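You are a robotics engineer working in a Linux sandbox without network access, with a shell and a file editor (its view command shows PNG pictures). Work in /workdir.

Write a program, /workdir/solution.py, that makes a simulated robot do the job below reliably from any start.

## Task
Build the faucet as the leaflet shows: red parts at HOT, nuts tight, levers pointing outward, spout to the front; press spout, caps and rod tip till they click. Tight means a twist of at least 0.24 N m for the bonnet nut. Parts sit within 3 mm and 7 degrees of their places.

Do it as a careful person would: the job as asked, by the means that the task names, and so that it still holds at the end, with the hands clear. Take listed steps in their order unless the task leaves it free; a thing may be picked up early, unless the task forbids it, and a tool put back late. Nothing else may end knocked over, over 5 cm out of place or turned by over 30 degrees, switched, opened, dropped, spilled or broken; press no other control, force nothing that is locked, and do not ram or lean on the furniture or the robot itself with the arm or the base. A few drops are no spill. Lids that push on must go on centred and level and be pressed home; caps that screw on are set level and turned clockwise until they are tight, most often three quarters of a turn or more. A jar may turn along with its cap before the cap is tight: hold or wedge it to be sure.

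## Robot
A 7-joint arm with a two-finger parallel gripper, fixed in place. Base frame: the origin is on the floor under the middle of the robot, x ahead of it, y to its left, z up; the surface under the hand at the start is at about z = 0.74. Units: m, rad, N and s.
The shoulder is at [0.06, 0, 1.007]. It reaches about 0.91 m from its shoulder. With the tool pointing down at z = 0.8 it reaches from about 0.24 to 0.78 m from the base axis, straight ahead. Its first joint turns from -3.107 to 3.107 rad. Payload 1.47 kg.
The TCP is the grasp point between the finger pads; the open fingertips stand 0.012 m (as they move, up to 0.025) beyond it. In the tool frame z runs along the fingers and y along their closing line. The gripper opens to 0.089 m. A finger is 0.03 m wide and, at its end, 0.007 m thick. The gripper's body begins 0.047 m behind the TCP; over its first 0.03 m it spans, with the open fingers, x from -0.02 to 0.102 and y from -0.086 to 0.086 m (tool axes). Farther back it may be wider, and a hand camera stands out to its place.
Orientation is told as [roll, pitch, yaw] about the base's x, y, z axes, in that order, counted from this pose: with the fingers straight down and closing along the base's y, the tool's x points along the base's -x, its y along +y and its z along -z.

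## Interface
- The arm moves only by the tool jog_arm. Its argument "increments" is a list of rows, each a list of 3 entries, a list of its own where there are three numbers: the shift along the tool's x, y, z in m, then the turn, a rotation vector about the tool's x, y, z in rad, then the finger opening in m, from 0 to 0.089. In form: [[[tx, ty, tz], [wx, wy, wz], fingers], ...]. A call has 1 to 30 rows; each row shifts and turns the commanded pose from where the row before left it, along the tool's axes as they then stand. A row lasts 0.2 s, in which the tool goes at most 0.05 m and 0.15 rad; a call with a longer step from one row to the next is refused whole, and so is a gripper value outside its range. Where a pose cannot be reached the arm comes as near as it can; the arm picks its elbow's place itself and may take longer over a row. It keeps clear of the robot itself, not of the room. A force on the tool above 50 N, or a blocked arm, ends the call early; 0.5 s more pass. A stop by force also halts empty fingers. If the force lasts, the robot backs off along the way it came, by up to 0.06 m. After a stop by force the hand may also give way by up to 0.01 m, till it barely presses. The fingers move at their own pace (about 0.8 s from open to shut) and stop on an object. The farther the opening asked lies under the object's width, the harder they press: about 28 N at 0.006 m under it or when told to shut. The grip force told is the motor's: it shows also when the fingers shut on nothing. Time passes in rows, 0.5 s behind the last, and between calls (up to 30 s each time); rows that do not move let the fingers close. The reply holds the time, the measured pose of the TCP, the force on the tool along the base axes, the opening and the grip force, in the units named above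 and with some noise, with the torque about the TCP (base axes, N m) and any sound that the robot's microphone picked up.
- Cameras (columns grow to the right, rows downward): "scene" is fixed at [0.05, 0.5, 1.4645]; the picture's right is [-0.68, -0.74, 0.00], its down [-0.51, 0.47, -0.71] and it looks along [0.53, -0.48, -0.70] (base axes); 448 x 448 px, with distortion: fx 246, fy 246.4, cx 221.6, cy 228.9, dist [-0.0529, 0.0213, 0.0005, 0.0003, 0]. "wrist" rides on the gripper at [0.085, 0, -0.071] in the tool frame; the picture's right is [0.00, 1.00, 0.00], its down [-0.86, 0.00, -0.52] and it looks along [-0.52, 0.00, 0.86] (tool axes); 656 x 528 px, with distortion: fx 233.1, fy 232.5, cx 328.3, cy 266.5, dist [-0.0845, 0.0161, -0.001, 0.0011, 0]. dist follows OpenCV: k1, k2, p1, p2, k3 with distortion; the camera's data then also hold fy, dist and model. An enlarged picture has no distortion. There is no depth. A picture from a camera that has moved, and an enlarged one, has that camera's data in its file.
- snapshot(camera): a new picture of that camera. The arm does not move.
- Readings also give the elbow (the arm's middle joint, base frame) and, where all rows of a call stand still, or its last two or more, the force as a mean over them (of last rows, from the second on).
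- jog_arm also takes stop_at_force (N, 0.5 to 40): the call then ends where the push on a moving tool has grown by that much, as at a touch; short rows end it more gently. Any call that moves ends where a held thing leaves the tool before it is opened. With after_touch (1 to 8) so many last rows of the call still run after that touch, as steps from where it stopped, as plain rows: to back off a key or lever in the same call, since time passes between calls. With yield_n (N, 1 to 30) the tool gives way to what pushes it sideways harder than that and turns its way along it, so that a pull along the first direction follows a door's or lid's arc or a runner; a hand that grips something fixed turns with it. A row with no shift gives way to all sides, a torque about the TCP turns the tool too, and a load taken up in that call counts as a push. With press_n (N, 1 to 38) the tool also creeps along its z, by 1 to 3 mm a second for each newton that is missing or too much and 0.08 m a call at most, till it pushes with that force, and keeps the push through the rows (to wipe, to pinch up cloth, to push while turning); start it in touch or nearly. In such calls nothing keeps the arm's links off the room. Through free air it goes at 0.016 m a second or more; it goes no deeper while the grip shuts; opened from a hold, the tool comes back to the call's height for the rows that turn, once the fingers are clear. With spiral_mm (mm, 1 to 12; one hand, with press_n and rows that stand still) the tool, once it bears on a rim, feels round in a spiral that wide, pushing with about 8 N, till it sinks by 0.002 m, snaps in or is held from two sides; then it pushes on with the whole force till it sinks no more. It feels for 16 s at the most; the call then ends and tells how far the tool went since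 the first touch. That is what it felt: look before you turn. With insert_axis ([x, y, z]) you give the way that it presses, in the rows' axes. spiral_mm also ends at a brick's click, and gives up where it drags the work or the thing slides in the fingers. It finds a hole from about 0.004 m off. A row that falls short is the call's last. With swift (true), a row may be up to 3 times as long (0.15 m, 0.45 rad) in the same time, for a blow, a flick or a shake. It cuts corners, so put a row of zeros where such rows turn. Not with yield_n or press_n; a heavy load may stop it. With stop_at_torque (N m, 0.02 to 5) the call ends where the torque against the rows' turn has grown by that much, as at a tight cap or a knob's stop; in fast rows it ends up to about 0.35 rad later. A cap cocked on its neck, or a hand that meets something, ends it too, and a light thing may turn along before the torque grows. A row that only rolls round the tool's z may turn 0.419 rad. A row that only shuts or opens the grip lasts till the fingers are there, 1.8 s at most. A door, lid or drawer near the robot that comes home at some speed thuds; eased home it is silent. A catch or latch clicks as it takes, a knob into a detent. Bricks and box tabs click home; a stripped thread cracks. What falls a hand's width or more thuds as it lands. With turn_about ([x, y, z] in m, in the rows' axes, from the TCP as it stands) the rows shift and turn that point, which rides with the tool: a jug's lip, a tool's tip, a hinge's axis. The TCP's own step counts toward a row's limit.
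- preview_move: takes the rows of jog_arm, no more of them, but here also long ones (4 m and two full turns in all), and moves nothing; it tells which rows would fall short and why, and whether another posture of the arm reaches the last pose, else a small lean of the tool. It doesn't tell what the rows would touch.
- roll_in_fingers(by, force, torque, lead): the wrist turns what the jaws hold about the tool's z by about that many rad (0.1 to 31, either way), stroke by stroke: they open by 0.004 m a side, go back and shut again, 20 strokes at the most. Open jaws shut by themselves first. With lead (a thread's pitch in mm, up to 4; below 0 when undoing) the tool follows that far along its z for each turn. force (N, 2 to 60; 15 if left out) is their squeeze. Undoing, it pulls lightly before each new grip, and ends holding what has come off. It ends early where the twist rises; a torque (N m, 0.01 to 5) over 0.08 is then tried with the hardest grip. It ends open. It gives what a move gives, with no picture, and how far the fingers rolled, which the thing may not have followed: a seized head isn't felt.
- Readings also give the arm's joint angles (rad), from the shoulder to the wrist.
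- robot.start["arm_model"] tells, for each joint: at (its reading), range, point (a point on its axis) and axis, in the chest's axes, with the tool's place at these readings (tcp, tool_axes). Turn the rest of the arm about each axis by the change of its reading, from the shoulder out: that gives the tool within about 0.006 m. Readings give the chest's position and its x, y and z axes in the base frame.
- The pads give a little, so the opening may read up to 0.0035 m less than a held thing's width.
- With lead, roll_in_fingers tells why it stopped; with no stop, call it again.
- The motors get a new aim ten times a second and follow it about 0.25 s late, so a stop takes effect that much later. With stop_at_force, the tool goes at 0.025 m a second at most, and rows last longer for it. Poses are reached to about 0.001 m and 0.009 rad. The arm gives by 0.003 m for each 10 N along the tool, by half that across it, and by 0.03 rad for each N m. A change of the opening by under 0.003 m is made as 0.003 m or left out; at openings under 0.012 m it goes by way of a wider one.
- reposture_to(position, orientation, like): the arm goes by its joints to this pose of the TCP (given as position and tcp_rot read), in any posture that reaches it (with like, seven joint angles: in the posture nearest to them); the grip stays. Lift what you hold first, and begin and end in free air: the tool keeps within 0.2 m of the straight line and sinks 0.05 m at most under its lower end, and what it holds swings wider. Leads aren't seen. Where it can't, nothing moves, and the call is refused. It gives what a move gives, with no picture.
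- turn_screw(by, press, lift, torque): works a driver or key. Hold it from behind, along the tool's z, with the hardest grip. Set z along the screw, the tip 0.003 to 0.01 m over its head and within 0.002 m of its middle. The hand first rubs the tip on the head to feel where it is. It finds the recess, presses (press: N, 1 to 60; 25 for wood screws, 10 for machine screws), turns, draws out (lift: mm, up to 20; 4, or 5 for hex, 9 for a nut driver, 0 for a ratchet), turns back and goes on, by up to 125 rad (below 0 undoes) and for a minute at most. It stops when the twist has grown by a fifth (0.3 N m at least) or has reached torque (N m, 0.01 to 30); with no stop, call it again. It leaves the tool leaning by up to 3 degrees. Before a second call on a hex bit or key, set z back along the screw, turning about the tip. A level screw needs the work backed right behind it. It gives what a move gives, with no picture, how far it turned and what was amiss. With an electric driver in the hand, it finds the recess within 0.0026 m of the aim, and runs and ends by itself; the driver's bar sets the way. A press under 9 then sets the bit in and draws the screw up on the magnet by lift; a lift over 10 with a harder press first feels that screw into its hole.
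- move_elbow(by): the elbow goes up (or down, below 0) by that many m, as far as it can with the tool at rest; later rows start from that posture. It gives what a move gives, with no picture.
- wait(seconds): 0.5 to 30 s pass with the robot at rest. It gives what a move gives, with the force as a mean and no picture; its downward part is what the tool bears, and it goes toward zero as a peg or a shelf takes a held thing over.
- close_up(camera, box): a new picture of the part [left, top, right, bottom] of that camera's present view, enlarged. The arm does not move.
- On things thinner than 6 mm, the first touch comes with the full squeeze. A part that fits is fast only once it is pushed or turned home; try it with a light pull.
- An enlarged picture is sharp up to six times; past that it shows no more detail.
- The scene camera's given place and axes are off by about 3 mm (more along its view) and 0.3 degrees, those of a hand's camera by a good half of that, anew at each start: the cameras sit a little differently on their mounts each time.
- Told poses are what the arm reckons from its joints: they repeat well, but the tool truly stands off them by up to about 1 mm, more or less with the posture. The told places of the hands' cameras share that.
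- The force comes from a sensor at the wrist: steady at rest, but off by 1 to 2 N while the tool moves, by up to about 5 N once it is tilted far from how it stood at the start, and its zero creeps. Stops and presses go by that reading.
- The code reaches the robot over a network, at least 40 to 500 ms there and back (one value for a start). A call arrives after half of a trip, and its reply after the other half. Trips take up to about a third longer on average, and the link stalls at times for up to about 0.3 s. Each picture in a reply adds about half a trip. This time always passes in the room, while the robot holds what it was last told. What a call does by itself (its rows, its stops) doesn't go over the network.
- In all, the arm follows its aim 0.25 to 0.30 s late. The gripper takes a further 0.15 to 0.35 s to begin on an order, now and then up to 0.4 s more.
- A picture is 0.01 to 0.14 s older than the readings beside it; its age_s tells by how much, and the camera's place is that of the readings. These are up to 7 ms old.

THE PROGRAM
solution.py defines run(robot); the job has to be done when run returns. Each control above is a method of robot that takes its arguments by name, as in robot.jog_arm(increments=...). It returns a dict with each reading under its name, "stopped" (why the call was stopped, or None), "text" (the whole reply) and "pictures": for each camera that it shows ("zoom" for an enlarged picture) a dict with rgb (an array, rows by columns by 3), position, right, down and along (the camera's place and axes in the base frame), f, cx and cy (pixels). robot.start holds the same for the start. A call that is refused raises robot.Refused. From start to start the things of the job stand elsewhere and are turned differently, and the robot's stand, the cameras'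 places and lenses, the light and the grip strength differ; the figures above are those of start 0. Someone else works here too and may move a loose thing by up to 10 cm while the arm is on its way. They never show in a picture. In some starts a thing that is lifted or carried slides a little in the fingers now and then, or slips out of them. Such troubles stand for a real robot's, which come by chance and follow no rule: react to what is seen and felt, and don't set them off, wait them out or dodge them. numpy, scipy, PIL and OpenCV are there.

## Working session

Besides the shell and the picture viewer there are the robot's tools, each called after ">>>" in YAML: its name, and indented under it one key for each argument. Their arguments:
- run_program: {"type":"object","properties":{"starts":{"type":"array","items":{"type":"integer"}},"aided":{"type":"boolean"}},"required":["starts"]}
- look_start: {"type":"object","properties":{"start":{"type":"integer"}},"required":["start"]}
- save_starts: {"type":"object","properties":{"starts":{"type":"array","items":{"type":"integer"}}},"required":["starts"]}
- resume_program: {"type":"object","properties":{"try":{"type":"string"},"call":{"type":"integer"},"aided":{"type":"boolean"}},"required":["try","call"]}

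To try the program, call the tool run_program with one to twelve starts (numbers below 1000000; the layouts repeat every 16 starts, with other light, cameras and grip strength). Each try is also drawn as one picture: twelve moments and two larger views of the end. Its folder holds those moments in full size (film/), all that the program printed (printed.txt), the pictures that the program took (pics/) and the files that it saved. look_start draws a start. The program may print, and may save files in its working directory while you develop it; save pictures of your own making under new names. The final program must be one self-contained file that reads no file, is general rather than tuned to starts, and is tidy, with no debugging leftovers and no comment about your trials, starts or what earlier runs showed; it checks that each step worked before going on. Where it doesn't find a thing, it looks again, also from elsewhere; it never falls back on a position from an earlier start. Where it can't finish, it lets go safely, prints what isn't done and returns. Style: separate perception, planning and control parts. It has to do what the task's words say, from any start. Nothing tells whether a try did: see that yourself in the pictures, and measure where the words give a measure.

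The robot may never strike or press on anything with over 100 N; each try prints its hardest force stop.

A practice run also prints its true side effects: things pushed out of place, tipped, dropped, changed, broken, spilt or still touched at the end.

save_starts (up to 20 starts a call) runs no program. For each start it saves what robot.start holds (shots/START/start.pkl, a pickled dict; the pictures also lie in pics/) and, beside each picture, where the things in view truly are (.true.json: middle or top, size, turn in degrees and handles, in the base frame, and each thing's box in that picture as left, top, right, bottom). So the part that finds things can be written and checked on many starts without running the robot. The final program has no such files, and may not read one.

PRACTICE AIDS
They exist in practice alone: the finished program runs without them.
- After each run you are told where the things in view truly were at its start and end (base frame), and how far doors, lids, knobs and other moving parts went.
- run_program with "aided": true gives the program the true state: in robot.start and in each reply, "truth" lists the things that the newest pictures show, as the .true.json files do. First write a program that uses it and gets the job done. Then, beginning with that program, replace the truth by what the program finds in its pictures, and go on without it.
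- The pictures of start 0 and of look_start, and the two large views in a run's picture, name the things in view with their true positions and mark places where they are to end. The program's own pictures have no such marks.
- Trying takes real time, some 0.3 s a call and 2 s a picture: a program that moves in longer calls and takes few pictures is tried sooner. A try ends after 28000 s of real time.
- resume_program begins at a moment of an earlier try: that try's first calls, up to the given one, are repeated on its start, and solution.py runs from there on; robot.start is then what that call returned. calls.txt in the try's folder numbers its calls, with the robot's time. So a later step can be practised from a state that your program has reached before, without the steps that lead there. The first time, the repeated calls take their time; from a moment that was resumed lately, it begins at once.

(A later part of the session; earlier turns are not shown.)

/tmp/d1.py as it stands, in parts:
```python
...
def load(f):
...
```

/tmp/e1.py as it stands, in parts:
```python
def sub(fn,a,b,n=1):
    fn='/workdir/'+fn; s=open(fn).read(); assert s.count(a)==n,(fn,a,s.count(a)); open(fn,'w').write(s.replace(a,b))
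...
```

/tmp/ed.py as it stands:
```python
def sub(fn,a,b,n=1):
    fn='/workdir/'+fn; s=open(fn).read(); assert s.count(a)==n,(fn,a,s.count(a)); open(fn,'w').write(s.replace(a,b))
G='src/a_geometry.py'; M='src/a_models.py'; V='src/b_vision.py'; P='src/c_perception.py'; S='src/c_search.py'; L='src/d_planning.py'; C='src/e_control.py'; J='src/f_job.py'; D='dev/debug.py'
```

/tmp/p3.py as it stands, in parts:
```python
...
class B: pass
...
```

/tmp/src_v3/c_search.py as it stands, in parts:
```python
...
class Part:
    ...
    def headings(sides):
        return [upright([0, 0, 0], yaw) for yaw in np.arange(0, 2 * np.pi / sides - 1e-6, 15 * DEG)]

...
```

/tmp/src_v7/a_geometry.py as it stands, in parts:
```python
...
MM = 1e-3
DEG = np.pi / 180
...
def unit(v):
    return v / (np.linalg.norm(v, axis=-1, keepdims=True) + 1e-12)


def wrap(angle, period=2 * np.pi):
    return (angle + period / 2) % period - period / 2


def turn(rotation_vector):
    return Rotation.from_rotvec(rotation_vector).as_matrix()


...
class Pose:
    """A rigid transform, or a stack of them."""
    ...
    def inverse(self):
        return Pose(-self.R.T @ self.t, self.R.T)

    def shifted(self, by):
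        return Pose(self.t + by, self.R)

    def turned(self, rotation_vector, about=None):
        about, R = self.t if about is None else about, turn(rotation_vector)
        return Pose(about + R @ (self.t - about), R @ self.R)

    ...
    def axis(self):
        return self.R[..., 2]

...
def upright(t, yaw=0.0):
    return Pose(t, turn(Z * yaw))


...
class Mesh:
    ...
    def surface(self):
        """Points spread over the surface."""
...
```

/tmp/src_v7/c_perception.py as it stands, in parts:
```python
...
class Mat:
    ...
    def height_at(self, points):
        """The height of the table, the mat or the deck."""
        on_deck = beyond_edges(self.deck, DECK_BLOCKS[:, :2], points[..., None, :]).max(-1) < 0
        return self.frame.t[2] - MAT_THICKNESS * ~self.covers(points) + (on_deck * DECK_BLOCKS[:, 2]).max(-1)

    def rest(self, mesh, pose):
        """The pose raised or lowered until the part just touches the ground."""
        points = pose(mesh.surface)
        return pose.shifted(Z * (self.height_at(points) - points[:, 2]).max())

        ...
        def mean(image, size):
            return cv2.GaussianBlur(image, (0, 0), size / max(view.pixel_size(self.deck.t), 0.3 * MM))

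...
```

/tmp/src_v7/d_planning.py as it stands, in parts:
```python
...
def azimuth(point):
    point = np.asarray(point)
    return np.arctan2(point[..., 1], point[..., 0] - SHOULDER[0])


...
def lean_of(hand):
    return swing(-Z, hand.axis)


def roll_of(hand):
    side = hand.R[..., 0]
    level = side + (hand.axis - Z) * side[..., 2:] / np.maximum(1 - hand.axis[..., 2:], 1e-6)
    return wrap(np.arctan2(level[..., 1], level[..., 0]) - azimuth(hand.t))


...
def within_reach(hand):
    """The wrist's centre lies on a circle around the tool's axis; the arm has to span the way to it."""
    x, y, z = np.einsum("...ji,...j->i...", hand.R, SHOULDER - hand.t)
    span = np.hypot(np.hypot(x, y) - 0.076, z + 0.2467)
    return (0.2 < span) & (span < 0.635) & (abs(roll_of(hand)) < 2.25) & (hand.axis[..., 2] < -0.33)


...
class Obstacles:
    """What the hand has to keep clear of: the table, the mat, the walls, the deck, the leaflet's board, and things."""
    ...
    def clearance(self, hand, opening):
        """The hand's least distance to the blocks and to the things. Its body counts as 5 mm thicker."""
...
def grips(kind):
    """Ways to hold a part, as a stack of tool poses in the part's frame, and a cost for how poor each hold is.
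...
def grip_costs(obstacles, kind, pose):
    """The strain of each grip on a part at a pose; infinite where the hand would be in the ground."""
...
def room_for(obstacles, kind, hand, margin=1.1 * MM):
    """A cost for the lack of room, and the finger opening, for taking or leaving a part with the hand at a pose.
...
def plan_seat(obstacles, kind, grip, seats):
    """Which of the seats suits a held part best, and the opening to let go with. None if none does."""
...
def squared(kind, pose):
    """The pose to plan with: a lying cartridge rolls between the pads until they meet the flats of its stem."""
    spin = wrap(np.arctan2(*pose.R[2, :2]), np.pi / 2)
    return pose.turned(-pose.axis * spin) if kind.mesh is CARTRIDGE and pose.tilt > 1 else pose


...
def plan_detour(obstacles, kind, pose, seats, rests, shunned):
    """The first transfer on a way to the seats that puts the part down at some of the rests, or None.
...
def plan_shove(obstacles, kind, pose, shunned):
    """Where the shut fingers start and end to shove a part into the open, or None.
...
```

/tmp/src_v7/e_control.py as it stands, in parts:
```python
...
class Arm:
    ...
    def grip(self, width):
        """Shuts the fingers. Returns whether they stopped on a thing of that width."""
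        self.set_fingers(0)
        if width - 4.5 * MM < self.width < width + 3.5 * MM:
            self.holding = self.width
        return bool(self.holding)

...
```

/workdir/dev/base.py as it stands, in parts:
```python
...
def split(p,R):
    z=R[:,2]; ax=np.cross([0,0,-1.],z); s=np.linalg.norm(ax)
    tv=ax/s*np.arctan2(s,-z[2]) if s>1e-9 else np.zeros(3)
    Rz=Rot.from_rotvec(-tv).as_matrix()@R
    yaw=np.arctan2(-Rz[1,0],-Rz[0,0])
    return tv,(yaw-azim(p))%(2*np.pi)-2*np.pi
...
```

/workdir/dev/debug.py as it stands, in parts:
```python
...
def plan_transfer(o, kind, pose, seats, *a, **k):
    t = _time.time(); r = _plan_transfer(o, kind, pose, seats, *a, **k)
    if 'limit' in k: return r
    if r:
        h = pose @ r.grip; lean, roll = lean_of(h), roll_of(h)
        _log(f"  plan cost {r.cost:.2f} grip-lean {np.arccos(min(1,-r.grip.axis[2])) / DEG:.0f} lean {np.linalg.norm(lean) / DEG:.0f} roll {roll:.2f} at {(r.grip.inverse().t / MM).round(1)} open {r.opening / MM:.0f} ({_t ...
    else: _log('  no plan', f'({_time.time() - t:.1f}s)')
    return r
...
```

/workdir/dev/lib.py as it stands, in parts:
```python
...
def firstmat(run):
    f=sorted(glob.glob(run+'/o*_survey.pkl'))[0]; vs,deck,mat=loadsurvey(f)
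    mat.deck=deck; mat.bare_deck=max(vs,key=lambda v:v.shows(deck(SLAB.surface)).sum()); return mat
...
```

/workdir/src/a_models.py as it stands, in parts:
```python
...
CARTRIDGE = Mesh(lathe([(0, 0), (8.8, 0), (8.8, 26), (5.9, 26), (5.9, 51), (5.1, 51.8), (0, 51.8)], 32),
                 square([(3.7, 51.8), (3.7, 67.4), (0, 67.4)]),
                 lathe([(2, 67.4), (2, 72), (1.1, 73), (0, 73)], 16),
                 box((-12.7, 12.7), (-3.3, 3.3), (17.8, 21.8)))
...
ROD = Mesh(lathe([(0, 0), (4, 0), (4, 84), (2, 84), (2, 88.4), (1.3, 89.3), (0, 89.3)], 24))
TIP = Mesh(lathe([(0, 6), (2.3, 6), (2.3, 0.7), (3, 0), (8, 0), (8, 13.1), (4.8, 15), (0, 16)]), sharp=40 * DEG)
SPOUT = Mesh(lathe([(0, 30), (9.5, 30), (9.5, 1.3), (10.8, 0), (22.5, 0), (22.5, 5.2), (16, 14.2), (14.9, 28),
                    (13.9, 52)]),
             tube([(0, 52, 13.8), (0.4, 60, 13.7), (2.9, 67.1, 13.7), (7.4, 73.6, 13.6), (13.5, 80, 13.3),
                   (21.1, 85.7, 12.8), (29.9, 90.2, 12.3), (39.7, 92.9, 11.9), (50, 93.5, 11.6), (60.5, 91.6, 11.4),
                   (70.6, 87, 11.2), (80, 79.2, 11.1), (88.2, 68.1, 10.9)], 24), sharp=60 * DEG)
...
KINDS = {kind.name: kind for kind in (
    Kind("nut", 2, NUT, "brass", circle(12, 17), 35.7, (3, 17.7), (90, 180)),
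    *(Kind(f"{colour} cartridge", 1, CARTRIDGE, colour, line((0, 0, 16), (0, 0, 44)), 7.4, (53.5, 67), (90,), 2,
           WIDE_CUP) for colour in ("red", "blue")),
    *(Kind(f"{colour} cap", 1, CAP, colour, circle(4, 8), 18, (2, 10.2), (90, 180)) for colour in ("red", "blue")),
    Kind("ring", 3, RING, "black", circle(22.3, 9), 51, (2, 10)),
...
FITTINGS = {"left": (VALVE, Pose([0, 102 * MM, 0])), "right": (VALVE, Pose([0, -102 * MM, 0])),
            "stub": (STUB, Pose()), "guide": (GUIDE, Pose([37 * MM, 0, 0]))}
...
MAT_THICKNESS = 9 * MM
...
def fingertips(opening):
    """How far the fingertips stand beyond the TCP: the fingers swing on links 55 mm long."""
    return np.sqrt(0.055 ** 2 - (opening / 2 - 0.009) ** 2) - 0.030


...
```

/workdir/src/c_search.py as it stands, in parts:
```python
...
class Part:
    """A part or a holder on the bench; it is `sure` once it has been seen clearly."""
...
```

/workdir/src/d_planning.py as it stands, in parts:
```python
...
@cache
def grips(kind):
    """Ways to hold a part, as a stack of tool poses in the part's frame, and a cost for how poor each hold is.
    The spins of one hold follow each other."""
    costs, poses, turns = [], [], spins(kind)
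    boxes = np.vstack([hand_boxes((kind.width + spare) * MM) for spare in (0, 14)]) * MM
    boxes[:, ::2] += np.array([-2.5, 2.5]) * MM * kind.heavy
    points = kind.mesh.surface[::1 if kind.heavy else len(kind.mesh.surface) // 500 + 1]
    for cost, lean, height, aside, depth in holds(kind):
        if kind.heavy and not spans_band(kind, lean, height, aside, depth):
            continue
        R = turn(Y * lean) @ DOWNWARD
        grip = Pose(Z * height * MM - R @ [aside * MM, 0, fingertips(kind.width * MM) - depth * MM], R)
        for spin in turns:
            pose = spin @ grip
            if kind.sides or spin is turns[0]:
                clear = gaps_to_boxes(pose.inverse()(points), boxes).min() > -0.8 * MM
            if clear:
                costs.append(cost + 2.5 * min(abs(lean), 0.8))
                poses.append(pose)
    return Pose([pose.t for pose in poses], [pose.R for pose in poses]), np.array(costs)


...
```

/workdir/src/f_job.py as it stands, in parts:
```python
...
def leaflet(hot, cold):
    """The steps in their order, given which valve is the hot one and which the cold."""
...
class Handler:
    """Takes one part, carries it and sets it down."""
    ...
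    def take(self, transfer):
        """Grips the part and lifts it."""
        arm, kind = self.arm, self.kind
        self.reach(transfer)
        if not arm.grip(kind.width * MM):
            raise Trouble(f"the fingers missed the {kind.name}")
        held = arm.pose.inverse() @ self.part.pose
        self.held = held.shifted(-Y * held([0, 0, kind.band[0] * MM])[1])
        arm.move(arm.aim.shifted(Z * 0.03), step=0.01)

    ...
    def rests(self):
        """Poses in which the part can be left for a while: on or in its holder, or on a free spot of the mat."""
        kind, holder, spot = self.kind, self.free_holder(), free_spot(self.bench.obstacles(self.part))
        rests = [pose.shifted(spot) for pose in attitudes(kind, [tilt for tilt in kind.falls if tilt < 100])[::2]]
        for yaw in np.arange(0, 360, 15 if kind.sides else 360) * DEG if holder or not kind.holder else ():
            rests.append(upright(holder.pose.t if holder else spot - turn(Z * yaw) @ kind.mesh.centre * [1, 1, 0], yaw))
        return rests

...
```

View /workdir/runs/039_start4/o048_locate_spout.jpg

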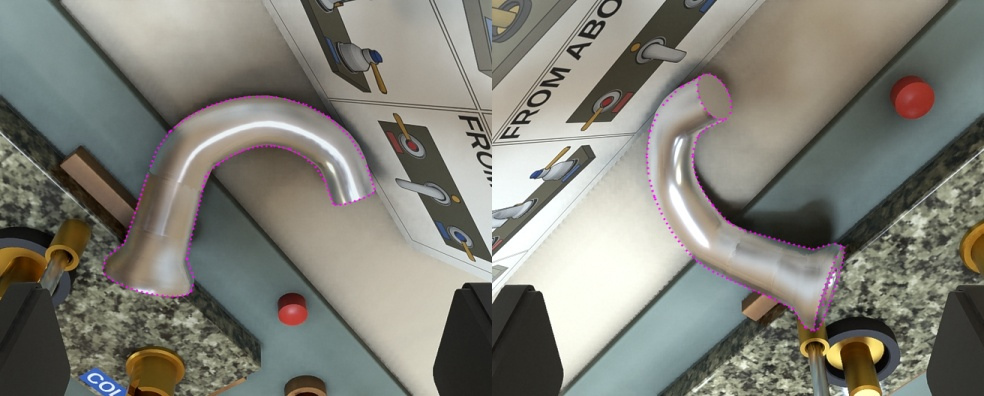

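View /workdir/runs/039_start4/film.png

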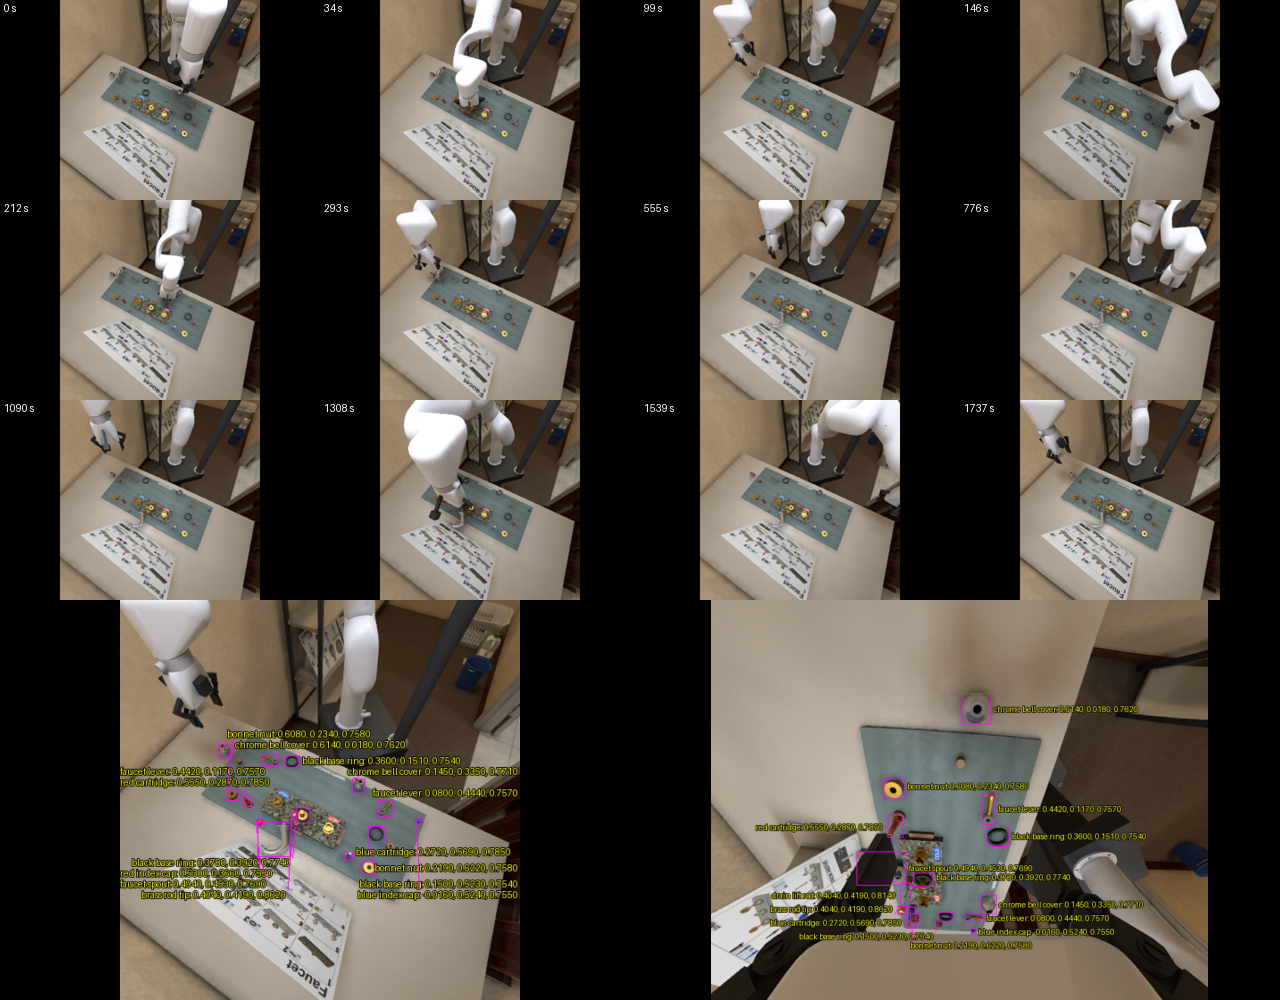

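```bash
cd /workdir; cat /tmp/mc.py; cat dev/lib.py | head -40; ls runs/039_start4/*.pkl | head -30
```

```text
exec(open('/tmp/p3.py').read().split("if __name__")[0])
import collections
name=sys.argv[1]; N=int(sys.argv[2]); K=KINDS[name]; rng=np.random.default_rng(int(sys.argv[3]) if len(sys.argv)>3 else 0)
runs=['035_start32','035_start33','035_start34','035_start35','035_start36','035_start42','035_start47','031_start30','031_start29']
mats=[firstmat('/workdir/runs/'+r) for r in runs]
steps=leaflet('left','right'); step=next(s for s in steps if s.kind==name)
def plan2(pose,mat,holder):
    deck=mat.deck; fx=[(me,deck@p) for me,p in FITTINGS.values()]
    seated=[(KINDS[s.kind].mesh,deck@FITTINGS[s.fitting][1]@upright([0,0,s.height*MM],s.headings[0]*DEG)) for s in steps[:steps.index(step)]]
    nearest = deck @ Pose([0.118, 0, -MAT_THICKNESS]); boards=[nearest @ Pose([0.03, 0, 0])]
    o=Obstacles(mat,deck,boards,fx+seated+([(holder.kind.mesh,holder.pose)] if holder else []))
    seats=[deck@FITTINGS[step.fitting][1]@upright([0,0,step.height*MM],h*DEG) for h in step.headings]
    H=Handler.__new__(Handler); H.kind=K; H.part=None; H.bench=B(); H.bench.obstacles=lambda p:o; H.free_holder=lambda:holder
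    out=[]
    for _ in range(7):
        pose=squared(K,pose)
        t=plan_transfer(o,K,pose,seats); direct=t is not None
        if not t: t=plan_detour(o,K,pose,seats,H.rests(),())
        if not t:
            s=plan_shove(o,K,pose,())
            if not s: return out+['STUCK']
            out.append('shove'); pose=mat.rest(K.mesh,pose.shifted(.65*(s[1].t-s[0].t))); continue
        seat,_=plan_seat(o,K,t.grip,t.seats); Ln=lambda p:round(np.linalg.norm(lean_of(p@t.grip))/DEG)
        out.append(f"{'SEAT' if direct else 'rest%d'%(seat.tilt/DEG)}({Ln(pose)}>{Ln(seat)})")
        if direct: return out
        pose=upright(np.r_[seat.t[:2],deck.t[2]],seat.yaw) if seat.tilt<.1 else mat.rest(K.mesh,seat)
    return out+['LOOP']
for n in range(N):
    mat=mats[rng.integers(len(mats))]; deck=mat.deck
    holder=K.holder and Part(K.holder,deck@Pose({'peg':[-.08,-.34,0],'wide cup':[.05,.2,0],'tall cup':[-.045,.31,0]}[K.holder.name]))
    while True:
        tilt=rng.choice(K.falls or [0]); yaw=rng.uniform(0,2*np.pi); spin=rng.uniform(-.6,.6) if K.mesh is CARTRIDGE else 0
        tl=101 if K.mesh is CARTRIDGE else tilt
        p=Pose(R=turn(Z*yaw)@turn(X*tl*DEG)@turn(Z*spin)); c=np.array([rng.uniform(-.21,.08),rng.uniform(-.36,.36),0])
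        p=mat.rest(K.mesh,p.shifted(deck(c)-p(K.mesh.centre)))
        pts=p(K.mesh.surface)
        if mat.hover(K.mesh,p)<8*MM and (mat.height_at(pts)<=deck.t[2]+1e-6).all() and not (holder and np.linalg.norm((pts-holder.pose.t)[:,:2],axis=1).min()<.016): break
    t0=time.time(); out=plan2(p,mat,holder)
    print(name,(deck.inverse()([0,0,.749])[:2]/MM).round(),(c[:2]/MM).round(),tilt,round(wrap(np.arctan2(p.axis[1],p.axis[0])-azimuth(p.t))/DEG),' '.join(out),f'{time.time()-t0:.0f}s',flush=True)
import glob,pickle,json,sys,os,time
for _f in sorted(glob.glob('/workdir/src/[a-y]*.py')): exec(compile(open(_f).read(),_f,'exec'))
np.set_printoptions(suppress=True,linewidth=160)
def pngpic(fn):
    z=json.load(open(fn[:-4]+'.json')); z['rgb']=cv2.imread(fn)[...,::-1].copy(); return z
def truth(s):
    T={}
    for c in ('scene','wrist'):
        for t in json.load(open(f'/workdir/shots/{s%16}/pics/000_{c}.true.json'))['things']: T[(t['name'],tuple(t['centre']))]=t
    return list(T.values())
def overlay(v,items,s=1.0,gamma=0.75,n=400):
    im=(255*(v.rgb[...,::-1]/255.)**gamma).astype(np.uint8).copy()
    im=cv2.resize(im,None,fx=s,fy=s,interpolation=cv2.INTER_AREA)
    for mesh,pose in items:
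        _,px,_=v.outline(mesh,pose,n)
        for p in px: cv2.circle(im,tuple(int(round(c*16)) for c in (p+.5)*s-.5),10,(255,0,255),-1,cv2.LINE_AA,4)
    return im
def sheet(ims,cols,fn='/tmp/a.png'):
    h=max(i.shape[0] for i in ims); w=max(i.shape[1] for i in ims)
    W=np.zeros((h*((len(ims)+cols-1)//cols),w*cols,3),np.uint8)
    for k,i in enumerate(ims): W[k//cols*h:k//cols*h+i.shape[0],k%cols*w:k%cols*w+i.shape[1]]=i
    cv2.imwrite(fn,W)
def truedeck(s):
    T=truth(s); c=[np.array(t['centre']) for t in T if 'cartridge' in t['name']]
    yaw=[t['yaw'] for t in T if 'cartridge' in t['name']][0]+90
    return upright(np.r_[((c[0]+c[1])/2)[:2],.749],yaw*DEG)@Pose([-.05,0,0])
def loadsurvey(fn):
    d=pickle.load(open(fn,'rb'))
    vs=[View(rgb,f,c,Pose(t,R)) for rgb,f,c,t,R,ht,hR in d['views']]
    return vs,Pose(*d['deck']),Mat(Pose(*d['mat'][:2]),*d['mat'][2:])
def firstmat(run):
    f=sorted(glob.glob(run+'/o*_survey.pkl'))[0]; vs,deck,mat=loadsurvey(f)
    mat.deck=deck; mat.bare_deck=max(vs,key=lambda v:v.shows(deck(SLAB.surface)).sum()); return mat
def mkview(x): return View(x[0],x[1],x[2],Pose(*x[3:5]))
runs/039_start4/o001_survey.pkl
runs/039_start4/o002_locate.pkl
runs/039_start4/o003_locate.pkl
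runs/039_start4/o009_locate.pkl
runs/039_start4/o025_locate.pkl
runs/039_start4/o028_survey.pkl
runs/039_start4/o029_locate.pkl
runs/039_start4/o030_locate.pkl
runs/039_start4/o032_locate.pkl
runs/039_start4/o034_locate.pkl
runs/039_start4/o035_survey.pkl
runs/039_start4/o036_locate.pkl
runs/039_start4/o037_locate.pkl
runs/039_start4/o038_locate.pkl
runs/039_start4/o039_locate.pkl
runs/039_start4/o040_locate.pkl
runs/039_start4/o041_survey.pkl
runs/039_start4/o042_locate.pkl
runs/039_start4/o043_locate.pkl
runs/039_start4/o044_locate.pkl
runs/039_start4/o045_locate.pkl
runs/039_start4/o046_locate.pkl
runs/039_start4/o048_locate.pkl
runs/039_start4/o050_survey.pkl
runs/039_start4/o051_locate.pkl
runs/039_start4/o052_locate.pkl
runs/039_start4/o053_survey.pkl
runs/039_start4/o054_locate.pkl
runs/039_start4/o056_locate.pkl
runs/039_start4/o058_survey.pkl
```

```bash
cd /workdir; cat /tmp/p3.py | head -30; cat > /tmp/q1.py <<'EOF'
exec(open('/workdir/dev/lib.py').read())
mat=firstmat('/workdir/runs/039_start4'); deck=mat.deck; K=KINDS['spout']
fx=[(me,deck@p) for me,p in FITTINGS.values()]+[(ROD,deck@Pose([.037,0,.02])),(TIP,deck@Pose([.037,0,.105]))]
nearest = deck @ Pose([0.118, 0, -MAT_THICKNESS])
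st,cs=grips(K)
print(len(cs))
for f in ('o032','o048'):
  pose=Pose(*pickle.load(open(f'/workdir/runs/039_start4/{f}_locate.pkl','rb'))['pose'])
  print((deck.inverse()@pose).t, (deck.inverse()@pose).R.round(2))
  o=Obstacles(mat,deck,[nearest@Pose([.04,0,0])],fx)
  gc=grip_costs(o,K,pose)
  for k in range(len(cs)):
    h=pose@st[k]
    if h.axis[2]<-.5: print(k,'griplean',round(np.arccos(-st[k].axis[2])/DEG),'lean',round(np.linalg.norm(lean_of(h))/DEG),'roll',round(float(roll_of(h)),2),'reach',within_reach(h),within_reach(h.shifted(.03*(Z-h.axis))),gc[k].round(2),np.round(o.clearance(h,.043),4),room_for(o,K,h))
EOF
python3 /tmp/q1.py
```

```text
exec(open('/workdir/dev/lib.py').read())
class B: pass
def plan(kind,pose,mat,peg,extra=()):
    deck=mat.deck; steps=leaflet('left','right'); step=next(s for s in steps if s.kind==kind.name)
    fx=[(me,deck@p) for me,p in FITTINGS.values()]
    seated=[(KINDS[s.kind].mesh,deck@FITTINGS[s.fitting][1]@upright([0,0,s.height*MM],s.headings[0]*DEG)) for s in steps[:steps.index(step)]]
    nearest = deck @ Pose([0.118, 0, -MAT_THICKNESS]); boards=[nearest @ Pose([0, aside, 0]) for aside in (-0.12, 0.12)]
    o=Obstacles(mat,deck,boards,fx+seated+[(PEG.mesh,peg)]+list(extra))
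    seats=[deck@FITTINGS[step.fitting][1]@upright([0,0,step.height*MM],h*DEG) for h in step.headings]
    H=Handler.__new__(Handler); H.kind=kind; H.part=None; H.bench=B(); H.bench.obstacles=lambda p:o
    holder=Part(PEG,peg); H.free_holder=lambda:holder
    out=[]
    for _ in range(4):
        t0=time.time(); t=plan_transfer(o,kind,pose,seats); direct=t is not None
        if not t: t=plan_detour(o,kind,pose,seats,H.rests(),())
        if not t: out.append(f'NONE shove={bool(plan_shove(o,kind,pose,()))} {time.time()-t0:.0f}s'); break
        seat,_=plan_seat(o,kind,t.grip,t.seats); L=lambda p:round(np.linalg.norm(lean_of(p@t.grip))/DEG)
        out.append(f"{'SEAT' if direct else 'rest%d+%d'%(seat.tilt/DEG,round((bottom(kind,seat)-deck.t[2])/MM))} c={t.cost:.1f} {(t.grip.inverse().t/MM).round().astype(int)} lean {L(pose)}>{L(seat)} {time.time()-t0:.0f}s")
        if direct: break
        pose=mat.rest(kind.mesh,seat); pose=upright(pose.t,pose.yaw) if pose.tilt<.1 else pose
    return out
def scene(run):
    mat=firstmat(run); best_=None
    for f in sorted(glob.glob(run+'/o*_locate.pkl')):
        d=pickle.load(open(f,'rb'))
        if d['kind']=='spout':
            p=Pose(*d['pose']); T=[t for t in d['truth'] or [] if 'spout' in t['name']]
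            if T and np.linalg.norm(p(SPOUT.centre)-T[0]['centre'])<.01: return mat,p
    return mat,None
if __name__=='__main__':
289
[ 0.05770666 -0.06529256  0.04167207] [[ 0.75 -0.3   0.6 ]
 [-0.66 -0.26  0.7 ]
 [-0.06 -0.92 -0.39]]
123 griplean 56 lean 57 roll 0.83 reach False False inf [-0.0706  0.0131] None
126 griplean 56 lean 57 roll 0.83 reach False False inf [-0.0712  0.0106] None
133 griplean 56 lean 57 roll -2.32 reach False False inf [-0.0706  0.0131] None
136 griplean 56 lean 57 roll -2.31 reach False False inf [-0.0712  0.0106] None
144 griplean 68 lean 45 roll 0.82 reach False False inf [-0.0977  0.0087] None
150 griplean 68 lean 45 roll -2.32 reach False False inf [-0.0977  0.0087] None
156 griplean 79 lean 34 roll 0.82 reach False False inf [-0.0828  0.0085] None
158 griplean 79 lean 34 roll 0.82 reach False False inf [-0.0829  0.0084] None
160 griplean 79 lean 34 roll 0.82 reach False False inf [-0.083   0.0081] None
162 griplean 79 lean 34 roll 0.82 reach False False inf [-0.0832  0.0072] None
168 griplean 79 lean 34 roll -2.33 reach False False inf [-0.0828  0.0085] None
170 griplean 79 lean 34 roll -2.32 reach False False inf [-0.0829  0.0084] None
172 griplean 79 lean 34 roll -2.32 reach False False inf [-0.083   0.0081] None
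174 griplean 79 lean 34 roll -2.32 reach False False inf [-0.0832  0.0072] None
181 griplean 90 lean 23 roll 0.81 reach True True 0.28 [-0.0484  0.0032] None
184 griplean 90 lean 23 roll 0.81 reach True True 0.28 [-0.0486  0.0032] None
187 griplean 90 lean 23 roll 0.82 reach True True 0.28 [-0.049   0.0032] None
190 griplean 90 lean 23 roll 0.82 reach True True 0.28 [-0.0495  0.0023] None
193 griplean 90 lean 23 roll 0.82 reach True True 0.28 [-0.0502  0.0012] None
200 griplean 90 lean 23 roll -2.33 reach False False inf [-0.0484  0.0032] None
203 griplean 90 lean 23 roll -2.33 reach False False inf [-0.0486  0.0032] None
206 griplean 90 lean 23 roll -2.33 reach False False inf [-0.049   0.0032] None
209 griplean 90 lean 23 roll -2.33 reach False False inf [-0.0495  0.0023] None
212 griplean 90 lean 23 roll -2.32 reach False False inf [-0.0502  0.0012] None
222 griplean 101 lean 12 roll 0.81 reach True True 0.19 [-0.0129 -0.0048] None
226 griplean 101 lean 12 roll 0.81 reach True True 0.19 [-0.0136 -0.0048] None
239 griplean 101 lean 12 roll -2.33 reach False False inf [-0.0129 -0.0048] None
243 griplean 101 lean 12 roll -2.33 reach False False inf [-0.0136 -0.0048] None
285 griplean 146 lean 34 roll 0.8 reach True True 0.5 [ 0.0001 -0.0046] None
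287 griplean 146 lean 34 roll -2.34 reach False False inf [-0.0045 -0.0163] None
[ 0.06036848 -0.03539971  0.04027229] [[ 0.6  -0.31  0.74]
 [-0.8  -0.31  0.51]
 [ 0.07 -0.9  -0.43]]
123 griplean 56 lean 60 roll 0.52 reach False False inf [-0.0851  0.0135] None
126 griplean 56 lean 60 roll 0.52 reach False False inf [-0.0842  0.012 ] None
133 griplean 56 lean 60 roll -2.62 reach False False inf [-0.0851  0.0135] None
136 griplean 56 lean 60 roll -2.62 reach False False inf [-0.0842  0.012 ] None
144 griplean 68 lean 48 roll 0.53 reach False False inf [-0.0792  0.0112] None
150 griplean 68 lean 48 roll -2.61 reach False False inf [-0.0792  0.0112] None
156 griplean 79 lean 37 roll 0.54 reach False False inf [-0.0943  0.013 ] None
158 griplean 79 lean 37 roll 0.54 reach False False inf [-0.0961  0.0129] None
160 griplean 79 lean 37 roll 0.54 reach False False inf [-0.0976  0.0117] None
162 griplean 79 lean 37 roll 0.54 reach False False inf [-0.0976  0.0117] None
168 griplean 79 lean 37 roll -2.6 reach False False inf [-0.0943  0.0076] None
170 griplean 79 lean 37 roll -2.6 reach False False inf [-0.0961  0.0076] None
172 griplean 79 lean 37 roll -2.6 reach False False inf [-0.0976  0.0076] None
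174 griplean 79 lean 37 roll -2.6 reach False False inf [-0.0976  0.0076] None
181 griplean 90 lean 26 roll 0.55 reach True False inf [-0.0577  0.0141] None
184 griplean 90 lean 26 roll 0.55 reach True False inf [-0.0579  0.0141] None
187 griplean 90 lean 26 roll 0.55 reach True False inf [-0.0583  0.0141] None
190 griplean 90 lean 26 roll 0.55 reach True True 0.28 [-0.0587  0.0141] None
193 griplean 90 lean 26 roll 0.55 reach True True 0.28 [-0.0593  0.0141] None
200 griplean 90 lean 26 roll -2.59 reach False False inf [-0.0577  0.0076] None
203 griplean 90 lean 26 roll -2.59 reach False False inf [-0.0579  0.0076] None
206 griplean 90 lean 26 roll -2.59 reach False False inf [-0.0583  0.0076] None
209 griplean 90 lean 26 roll -2.59 reach False False inf [-0.0587  0.0076] None
212 griplean 90 lean 26 roll -2.59 reach False False inf [-0.0593  0.0076] None
222 griplean 101 lean 15 roll 0.56 reach True True 0.19 [-0.0159  0.0115] None
226 griplean 101 lean 15 roll 0.56 reach True True 0.19 [-0.0165  0.0097] None
239 griplean 101 lean 15 roll -2.58 reach False False inf [-0.0159  0.0076] None
243 griplean 101 lean 15 roll -2.58 reach False False inf [-0.0165  0.0076] None
285 griplean 146 lean 31 roll 0.59 reach True True 0.38 [ 0.0062 -0.0214] None
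287 griplean 146 lean 31 roll -2.55 reach False False inf [-0.0027 -0.0214] None
```

```bash
cd /workdir; cat > /tmp/mc2.py <<'EOF'
exec(open('/tmp/p3.py').read().split("if __name__")[0])
from scipy.optimize import minimize
name=sys.argv[1]; N=int(sys.argv[2]); K=KINDS[name]; seed=int(sys.argv[3]) if len(sys.argv)>3 else 0
only=[int(a) for a in sys.argv[4:]]
runs=['035_start32','035_start33','035_start34','035_start35','035_start36','035_start42','035_start47','031_start30','031_start29']
mats=[firstmat('/workdir/runs/'+r) for r in runs]
steps=leaflet('left','right'); step=next(s for s in steps if s.kind==name)
seated0=[(KINDS[s.kind].mesh,FITTINGS[s.fitting][1]@upright([0,0,s.height*MM],s.headings[0]*DEG)) for s in steps[:steps.index(step)]]+list(FITTINGS.values())
HM=np.full((400,400),-1.0)
for me,p in seated0:
    q=p(me.surface); ij=np.round(q[:,:2]/.002).astype(int)+200; np.maximum.at(HM,(ij[:,0],ij[:,1]),q[:,2])
HM=cv2.morphologyEx(HM,cv2.MORPH_CLOSE,np.ones((2,2)))
COM=np.array([.022,0,.053]) if K.mesh is SPOUT else K.mesh.surface.mean(0)
PTS=K.mesh.surface[::max(1,len(K.mesh.surface)//600)]
def settle(p,mat,gap):
    deck=mat.deck; back=deck.inverse()
    def put(v,p):
        q=p.turned(np.array([v[0],v[1],0]),p(COM)); w=q(PTS); l=back(w); ij=np.clip(np.round(l[:,:2]/.002).astype(int)+200,0,399)
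        h=np.maximum(mat.height_at(w),HM[ij[:,0],ij[:,1]]+deck.t[2])
        h=np.maximum(h,np.where((l[:,0]>gap)&(abs(l[:,1])<.21),deck.t[2]-.004+(l[:,0]-gap)/np.tan(29*DEG),0))
        return q.shifted(Z*(h-w[:,2]).max())
    for size in (.15,.05):
        r=minimize(lambda v:put(v,p)(COM)[2],[0,0],method='Nelder-Mead',options=dict(initial_simplex=np.array([[0,0],[size,0],[0,size]]),xatol=2e-3,fatol=1e-5)); p=put(r.x,p)
    return p
def plan2(pose,mat,holder,gap):
    deck=mat.deck; boards=[deck @ Pose([gap, 0, -MAT_THICKNESS])]
    o=Obstacles(mat,deck,boards,[(m,deck@p) for m,p in seated0]+([(holder.kind.mesh,holder.pose)] if holder else []))
    seats=[deck@FITTINGS[step.fitting][1]@upright([0,0,step.height*MM],h*DEG) for h in step.headings]
    H=Handler.__new__(Handler); H.kind=K; H.part=None; H.bench=B(); H.bench.obstacles=lambda p:o; H.free_holder=lambda:holder
    out=[]; sh=[]
    for _ in range(7):
        pose=squared(K,pose)
        t=plan_transfer(o,K,pose,seats); direct=t is not None
        if not t: t=plan_detour(o,K,pose,seats,H.rests(),())
        if not t:
            s=plan_shove(o,K,pose,sh)
            if not s: return out+['STUCK']
            sh.append(s[0]); out.append('shove'); pose=settle(pose.shifted(.65*(s[1].t-s[0].t)),mat,gap); continue
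        seat,_=plan_seat(o,K,t.grip,t.seats); Ln=lambda p:round(np.linalg.norm(lean_of(p@t.grip))/DEG)
        out.append(f"{'SEAT' if direct else 'rest%d'%(seat.tilt/DEG)}({Ln(pose)}>{Ln(seat)}{'b' if K.mesh is SPOUT and t.grip.t[2]>.07 and t.grip.t[0]>.005 else ''})")
        if direct or FIRST: return out
        pose=upright(np.r_[seat.t[:2],deck.t[2]],seat.yaw) if seat.tilt<.1 else mat.rest(K.mesh,seat)
    return out+['LOOP']
FIRST=not os.environ.get('ALL')
for n in only or range(N):
    rng=np.random.default_rng([seed,n]); mat=mats[rng.integers(len(mats))]; deck=mat.deck; gap=rng.uniform(.125,.17)
    holder=K.holder and Part(K.holder,deck@Pose({'peg':[-.08,-.34,0],'wide cup':[.05,.2,0],'tall cup':[-.045,.31,0]}[K.holder.name]))
    while True:
        tilt=rng.choice(K.falls or [0]); yaw=rng.uniform(0,2*np.pi); spin=rng.uniform(-.6,.6) if K.mesh is CARTRIDGE else 0
        p=Pose(R=turn(Z*yaw)@turn(X*tilt*DEG)@turn(Z*spin)); c=np.array([rng.uniform(-.11,.12),rng.uniform(-.18,.18),0])
        p=settle(p.shifted(deck(c)-p(COM)),mat,gap)
        if p(COM)[2]-deck.t[2]<.02+1.3*min(K.mesh.radius,.025): break
    t0=time.time(); out=plan2(p,mat,holder,gap)
    print(n,name,(deck.inverse()([0,0,.749])[:2]/MM).round(),(deck.inverse()(p(COM))/MM).round(),'tilt',round(p.tilt/DEG),'ny',round(abs(p.R[2,1]),2),round(wrap(np.arctan2(p.axis[1],p.axis[0])-azimuth(p.t))/DEG),' '.join(out),f'{time.time()-t0:.0f}s',flush=True)
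EOF
timeout 550 python3 /tmp/mc2.py spout 60 > /tmp/before.txt; cat /tmp/before.txt | cut -c1-140
```

```text
0 spout [-495.   90.] [-106.  113.   19.] tilt 98 ny 0.97 109 rest96(43>40) 5s
1 spout [-545.  -10.] [ 110. -159.   12.] tilt 104 ny 0.96 -21 shove shove rest96(36>6) 10s
2 spout [-546.   -9.] [ -77. -138.   28.] tilt 97 ny 0.97 144 rest96(31>28) 3s
3 spout [-545.  -10.] [  56. -157.   38.] tilt 92 ny 0.64 170 shove shove rest0(8>45) 15s
4 spout [-545.  -10.] [ 80. 108.  29.] tilt 92 ny 0.74 106 shove STUCK 8s
5 spout [-645.  140.] [  36. -152.   37.] tilt 45 ny 0.14 64 shove shove shove STUCK 14s
6 spout [-545.  -10.] [ -94. -133.   21.] tilt 88 ny 0.99 -11 rest96(16>5) 3s
7 spout [-495.   90.] [  81. -151.   22.] tilt 103 ny 0.95 90 rest96(13>5) 3s
8 spout [-645.   40.] [-92.  -7.  21.] tilt 98 ny 0.95 104 rest96(17>5) 2s
9 spout [-645.   40.] [ 44. 152.  38.] tilt 81 ny 0.86 120 shove shove shove rest0(25>45) 26s
10 spout [-645.   40.] [-36.  41.  47.] tilt 93 ny 0.84 86 rest96(33>6) 2s
11 spout [-595.  -10.] [-78. 168.  25.] tilt 108 ny 0.95 159 rest0(63>45) 2s
12 spout [-546.   -9.] [-62. -25.  32.] tilt 78 ny 0.98 22 rest96(12>6) 3s
13 spout [-645.  140.] [39. 35. 33.] tilt 79 ny 0.98 129 shove shove shove shove STUCK 21s
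14 spout [-545.  140.] [-40.  83.  48.] tilt 44 ny 0.56 -26 rest0(25>45) 4s
15 spout [-645.  140.] [-68.  89.  28.] tilt 77 ny 0.95 -41 rest0(15>67) 2s
16 spout [-595.  -10.] [ 104. -114.   15.] tilt 106 ny 0.91 -59 shove shove shove STUCK 14s
17 spout [-545.  -10.] [-72.  91.  26.] tilt 111 ny 0.93 -176 rest96(21>6) 2s
18 spout [-645.   40.] [-46. -34.  32.] tilt 103 ny 0.94 -150 rest0(60>45) 2s
19 spout [-645.   89.] [ 47. 180.  22.] tilt 93 ny 0.99 -57 shove shove rest96(33>5) 9s
20 spout [-495.   90.] [ 39. -30.  52.] tilt 69 ny 0.81 157 SEAT(61>16) 0s
21 spout [-495.   90.] [38. 45. 40.] tilt 79 ny 0.84 -34 rest96(33>6) 3s
22 spout [-546.   -9.] [ 74. -99.  22.] tilt 99 ny 0.92 82 shove shove shove STUCK 14s
23 spout [-545.  -10.] [108.  84.  40.] tilt 113 ny 0.12 -30 STUCK 4s
24 spout [-645.  140.] [-81. 170.  16.] tilt 96 ny 0.99 2 shove shove rest96(6>6) 10s
25 spout [-595.  -10.] [-109. -126.   16.] tilt 96 ny 0.99 -171 rest96(29>28) 3s
26 spout [-645.   40.] [ 97. 147.  14.] tilt 91 ny 1.0 -156 shove shove shove rest96(24>28) 11s
27 spout [-545.  -10.] [98. 68. 16.] tilt 97 ny 0.99 111 shove rest96(30>40) 9s
28 spout [-545.  -10.] [ 59. 157.  28.] tilt 102 ny 0.96 86 shove rest0(64>45) 7s
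29 spout [-495.   90.] [ 69. -37.  27.] tilt 109 ny 0.93 -12 rest96(13>5) 2s
30 spout [-645.  140.] [ 55. 105.  47.] tilt 153 ny 0.45 -8 shove shove shove shove shove shove shove LOOP 25s
31 spout [-545.  -10.] [-72. -66.  27.] tilt 104 ny 0.95 158 rest96(17>6) 3s
32 spout [-545.  -10.] [110. 134.  13.] tilt 89 ny 1.0 -165 rest96(22>28) 3s
33 spout [-495.   90.] [ 85. 172.  19.] tilt 98 ny 0.97 -61 rest96(12>5) 3s
34 spout [-545.  140.] [ -98. -111.   23.] tilt 108 ny 0.95 -171 rest0(63>45) 2s
35 spout [-545.  -10.] [-66.  47.  32.] tilt 95 ny 0.95 80 rest0(32>67) 2s
36 spout [-545.  140.] [  90. -131.   25.] tilt 105 ny 0.87 98 shove shove STUCK 15s
37 spout [-495.   90.] [-27.  -5.  50.] tilt 64 ny 0.67 95 rest96(55>5) 6s
38 spout [-545.  -10.] [ 61. 146.  25.] tilt 111 ny 0.93 43 shove shove rest96(5>5) 11s
39 spout [-645.   89.] [ 54. 160.  37.] tilt 95 ny 0.51 -98 shove shove shove rest0(36>45) 16s
40 spout [-645.   40.] [-41.  84.  47.] tilt 66 ny 0.59 112 rest0(44>56) 4s
41 spout [-545.  -10.] [-78.  20.  27.] tilt 103 ny 0.96 106 rest0(37>67) 2s
42 spout [-595.  -10.] [ 105. -129.   35.] tilt 66 ny 0.88 -1 rest96(28>6) 3s
43 spout [-546.   -9.] [  76. -124.   26.] tilt 99 ny 0.84 -87 shove shove shove rest0(52>45) 16s
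44 spout [-595.  -10.] [  -8. -168.   25.] tilt 97 ny 0.99 -140 rest0(52>45) 2s
45 spout [-645.   89.] [110.  -5.  26.] tilt 77 ny 0.93 -38 STUCK 3s
46 spout [-546.   -9.] [ 61. -21.  28.] tilt 84 ny 0.99 -94 rest0(39>45) 2s
47 spout [-595.  -10.] [ -47. -158.   40.] tilt 87 ny 0.74 46 rest96(43>6) 2s
48 spout [-545.  -10.] [-106.   11.   16.] tilt 97 ny 0.99 146 rest96(7>6) 3s
49 spout [-546.   -9.] [-108.  168.   16.] tilt 97 ny 0.99 148 rest96(18>17) 3s
50 spout [-645.   40.] [ -5. -62.  36.] tilt 96 ny 0.99 141 shove rest96(47>5) 7s
51 spout [-645.  140.] [-88.  92.  25.] tilt 81 ny 0.97 35 rest96(23>5) 2s
52 spout [-645.   89.] [  62. -116.   42.] tilt 50 ny 0.66 175 shove STUCK 10s
53 spout [-645.   40.] [44. -5. 32.] tilt 81 ny 0.98 -122 STUCK 4s
54 spout [-645.   89.] [ 49. -12.  40.] tilt 106 ny 0.84 -78 shove shove shove STUCK 13s
55 spout [-645.   89.] [-24. -24.  47.] tilt 65 ny 0.57 157 shove shove shove rest96(52>5) 22s
56 spout [-546.   -9.] [-81. -36.  29.] tilt 82 ny 0.99 -4 rest96(19>5) 3s
57 spout [-545.  -10.] [ -23. -173.   44.] tilt 33 ny 0.11 131 rest0(10>24) 4s
58 spout [-495.   90.] [105.  53.  13.] tilt 89 ny 1.0 164 STUCK 4s
59 spout [-545.  140.] [-64.  73.  29.] tilt 100 ny 0.96 148 shove rest96(34>5) 8s
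```

```bash
cd /workdir; grep -n "bend\|BEND" src/*.py; cat /tmp/ed.py - > /tmp/e1.py <<'EOF'
sub(L,'''@cache
def grips(kind):''','''def bend_grips():
    """Ways to pinch the spout's bend from either side, with their costs. They serve to lift it out of a tight
    corner: with the spout standing, the arm cannot take them up."""
    middles, width = SPOUT.stacks[1].mean(1), KINDS["spout"].width * MM
    tips = [Z * 0] + [turn(Y * angle) @ X * 19 * DEG for angle in np.arange(8) * np.pi / 4]
    for k, side, flip, tip in itertools.product(range(2, 9), (Y, -Y), (1, -1), tips):
        along, middle = flip * unit(middles[k + 1] - middles[k - 1]), middles[k - 1:k + 2].mean(0)
        grip = Pose(middle, turn(tip) @ np.transpose([along, np.cross(side, along), side]))
        yield 3 + 0.2 * abs(k - 3.5) + np.linalg.norm(tip), grip.shifted(grip.axis * (7 * MM - fingertips(width)))


@cache
def grips(kind):''')
sub(L,'''    return Pose([pose.t for pose in poses], [pose.R for pose in poses]), np.array(costs)''','''    for cost, pose in bend_grips() if kind.mesh is SPOUT else ():
        costs.append(cost)
        poses.append(pose)
    return Pose([pose.t for pose in poses], [pose.R for pose in poses]), np.array(costs)''')
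sub(J,"self.held = held.shifted(-Y * held([0, 0, kind.band[0] * MM])[1])","self.held = held.shifted(-Y * held(transfer.grip(Z * fingertips(kind.width * MM)))[1])")
EOF
python3 /tmp/e1.py; timeout 550 python3 /tmp/mc2.py spout 60 > /tmp/after.txt; grep -E "shove|STUCK|b\)" /tmp/after.txt | cut -c1-140
```

```text
src/d_planning.py:344:    a held part could hang. Near the end of the arm's reach the way up bends inward."""
src/e_control.py:117:        Under load the arm bends outward, which the steps take back."""
0 spout [-495.   90.] [-106.  113.   19.] tilt 98 ny 0.97 109 rest96(14>6b) 5s
1 spout [-545.  -10.] [ 110. -159.   12.] tilt 104 ny 0.96 -21 shove shove rest96(36>6) 12s
4 spout [-545.  -10.] [ 80. 108.  29.] tilt 92 ny 0.74 106 shove STUCK 7s
5 spout [-645.  140.] [  36. -152.   37.] tilt 45 ny 0.14 64 shove shove shove STUCK 15s
9 spout [-645.   40.] [ 44. 152.  38.] tilt 81 ny 0.86 120 shove shove shove rest0(25>45) 26s
13 spout [-645.  140.] [39. 35. 33.] tilt 79 ny 0.98 129 shove rest96(14>15) 8s
16 spout [-595.  -10.] [ 104. -114.   15.] tilt 106 ny 0.91 -59 shove shove shove STUCK 19s
19 spout [-645.   89.] [ 47. 180.  22.] tilt 93 ny 0.99 -57 rest96(12>15b) 2s
22 spout [-546.   -9.] [ 74. -99.  22.] tilt 99 ny 0.92 82 shove shove shove STUCK 21s
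23 spout [-545.  -10.] [108.  84.  40.] tilt 113 ny 0.12 -30 STUCK 4s
24 spout [-645.  140.] [-81. 170.  16.] tilt 96 ny 0.99 2 rest96(6>6b) 3s
26 spout [-645.   40.] [ 97. 147.  14.] tilt 91 ny 1.0 -156 rest96(2>6b) 3s
27 spout [-545.  -10.] [98. 68. 16.] tilt 97 ny 0.99 111 rest96(7>6b) 4s
28 spout [-545.  -10.] [ 59. 157.  28.] tilt 102 ny 0.96 86 rest96(17>6b) 3s
30 spout [-645.  140.] [ 55. 105.  47.] tilt 153 ny 0.45 -8 shove shove shove shove shove shove rest96(4>13) 25s
36 spout [-545.  140.] [  90. -131.   25.] tilt 105 ny 0.87 98 rest96(30>6b) 3s
38 spout [-545.  -10.] [ 61. 146.  25.] tilt 111 ny 0.93 43 rest96(11>15b) 3s
39 spout [-645.   89.] [ 54. 160.  37.] tilt 95 ny 0.51 -98 shove shove shove rest0(36>45) 16s
43 spout [-546.   -9.] [  76. -124.   26.] tilt 99 ny 0.84 -87 rest96(16>20b) 3s
45 spout [-645.   89.] [110.  -5.  26.] tilt 77 ny 0.93 -38 STUCK 6s
50 spout [-645.   40.] [ -5. -62.  36.] tilt 96 ny 0.99 141 rest96(6>6b) 4s
52 spout [-645.   89.] [  62. -116.   42.] tilt 50 ny 0.66 175 shove rest96(18>24b) 11s
53 spout [-645.   40.] [44. -5. 32.] tilt 81 ny 0.98 -122 STUCK 8s
54 spout [-645.   89.] [ 49. -12.  40.] tilt 106 ny 0.84 -78 shove shove shove STUCK 17s
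58 spout [-495.   90.] [105.  53.  13.] tilt 89 ny 1.0 164 STUCK 8s
59 spout [-545.  140.] [-64.  73.  29.] tilt 100 ny 0.96 148 rest96(17>6b) 3s
```

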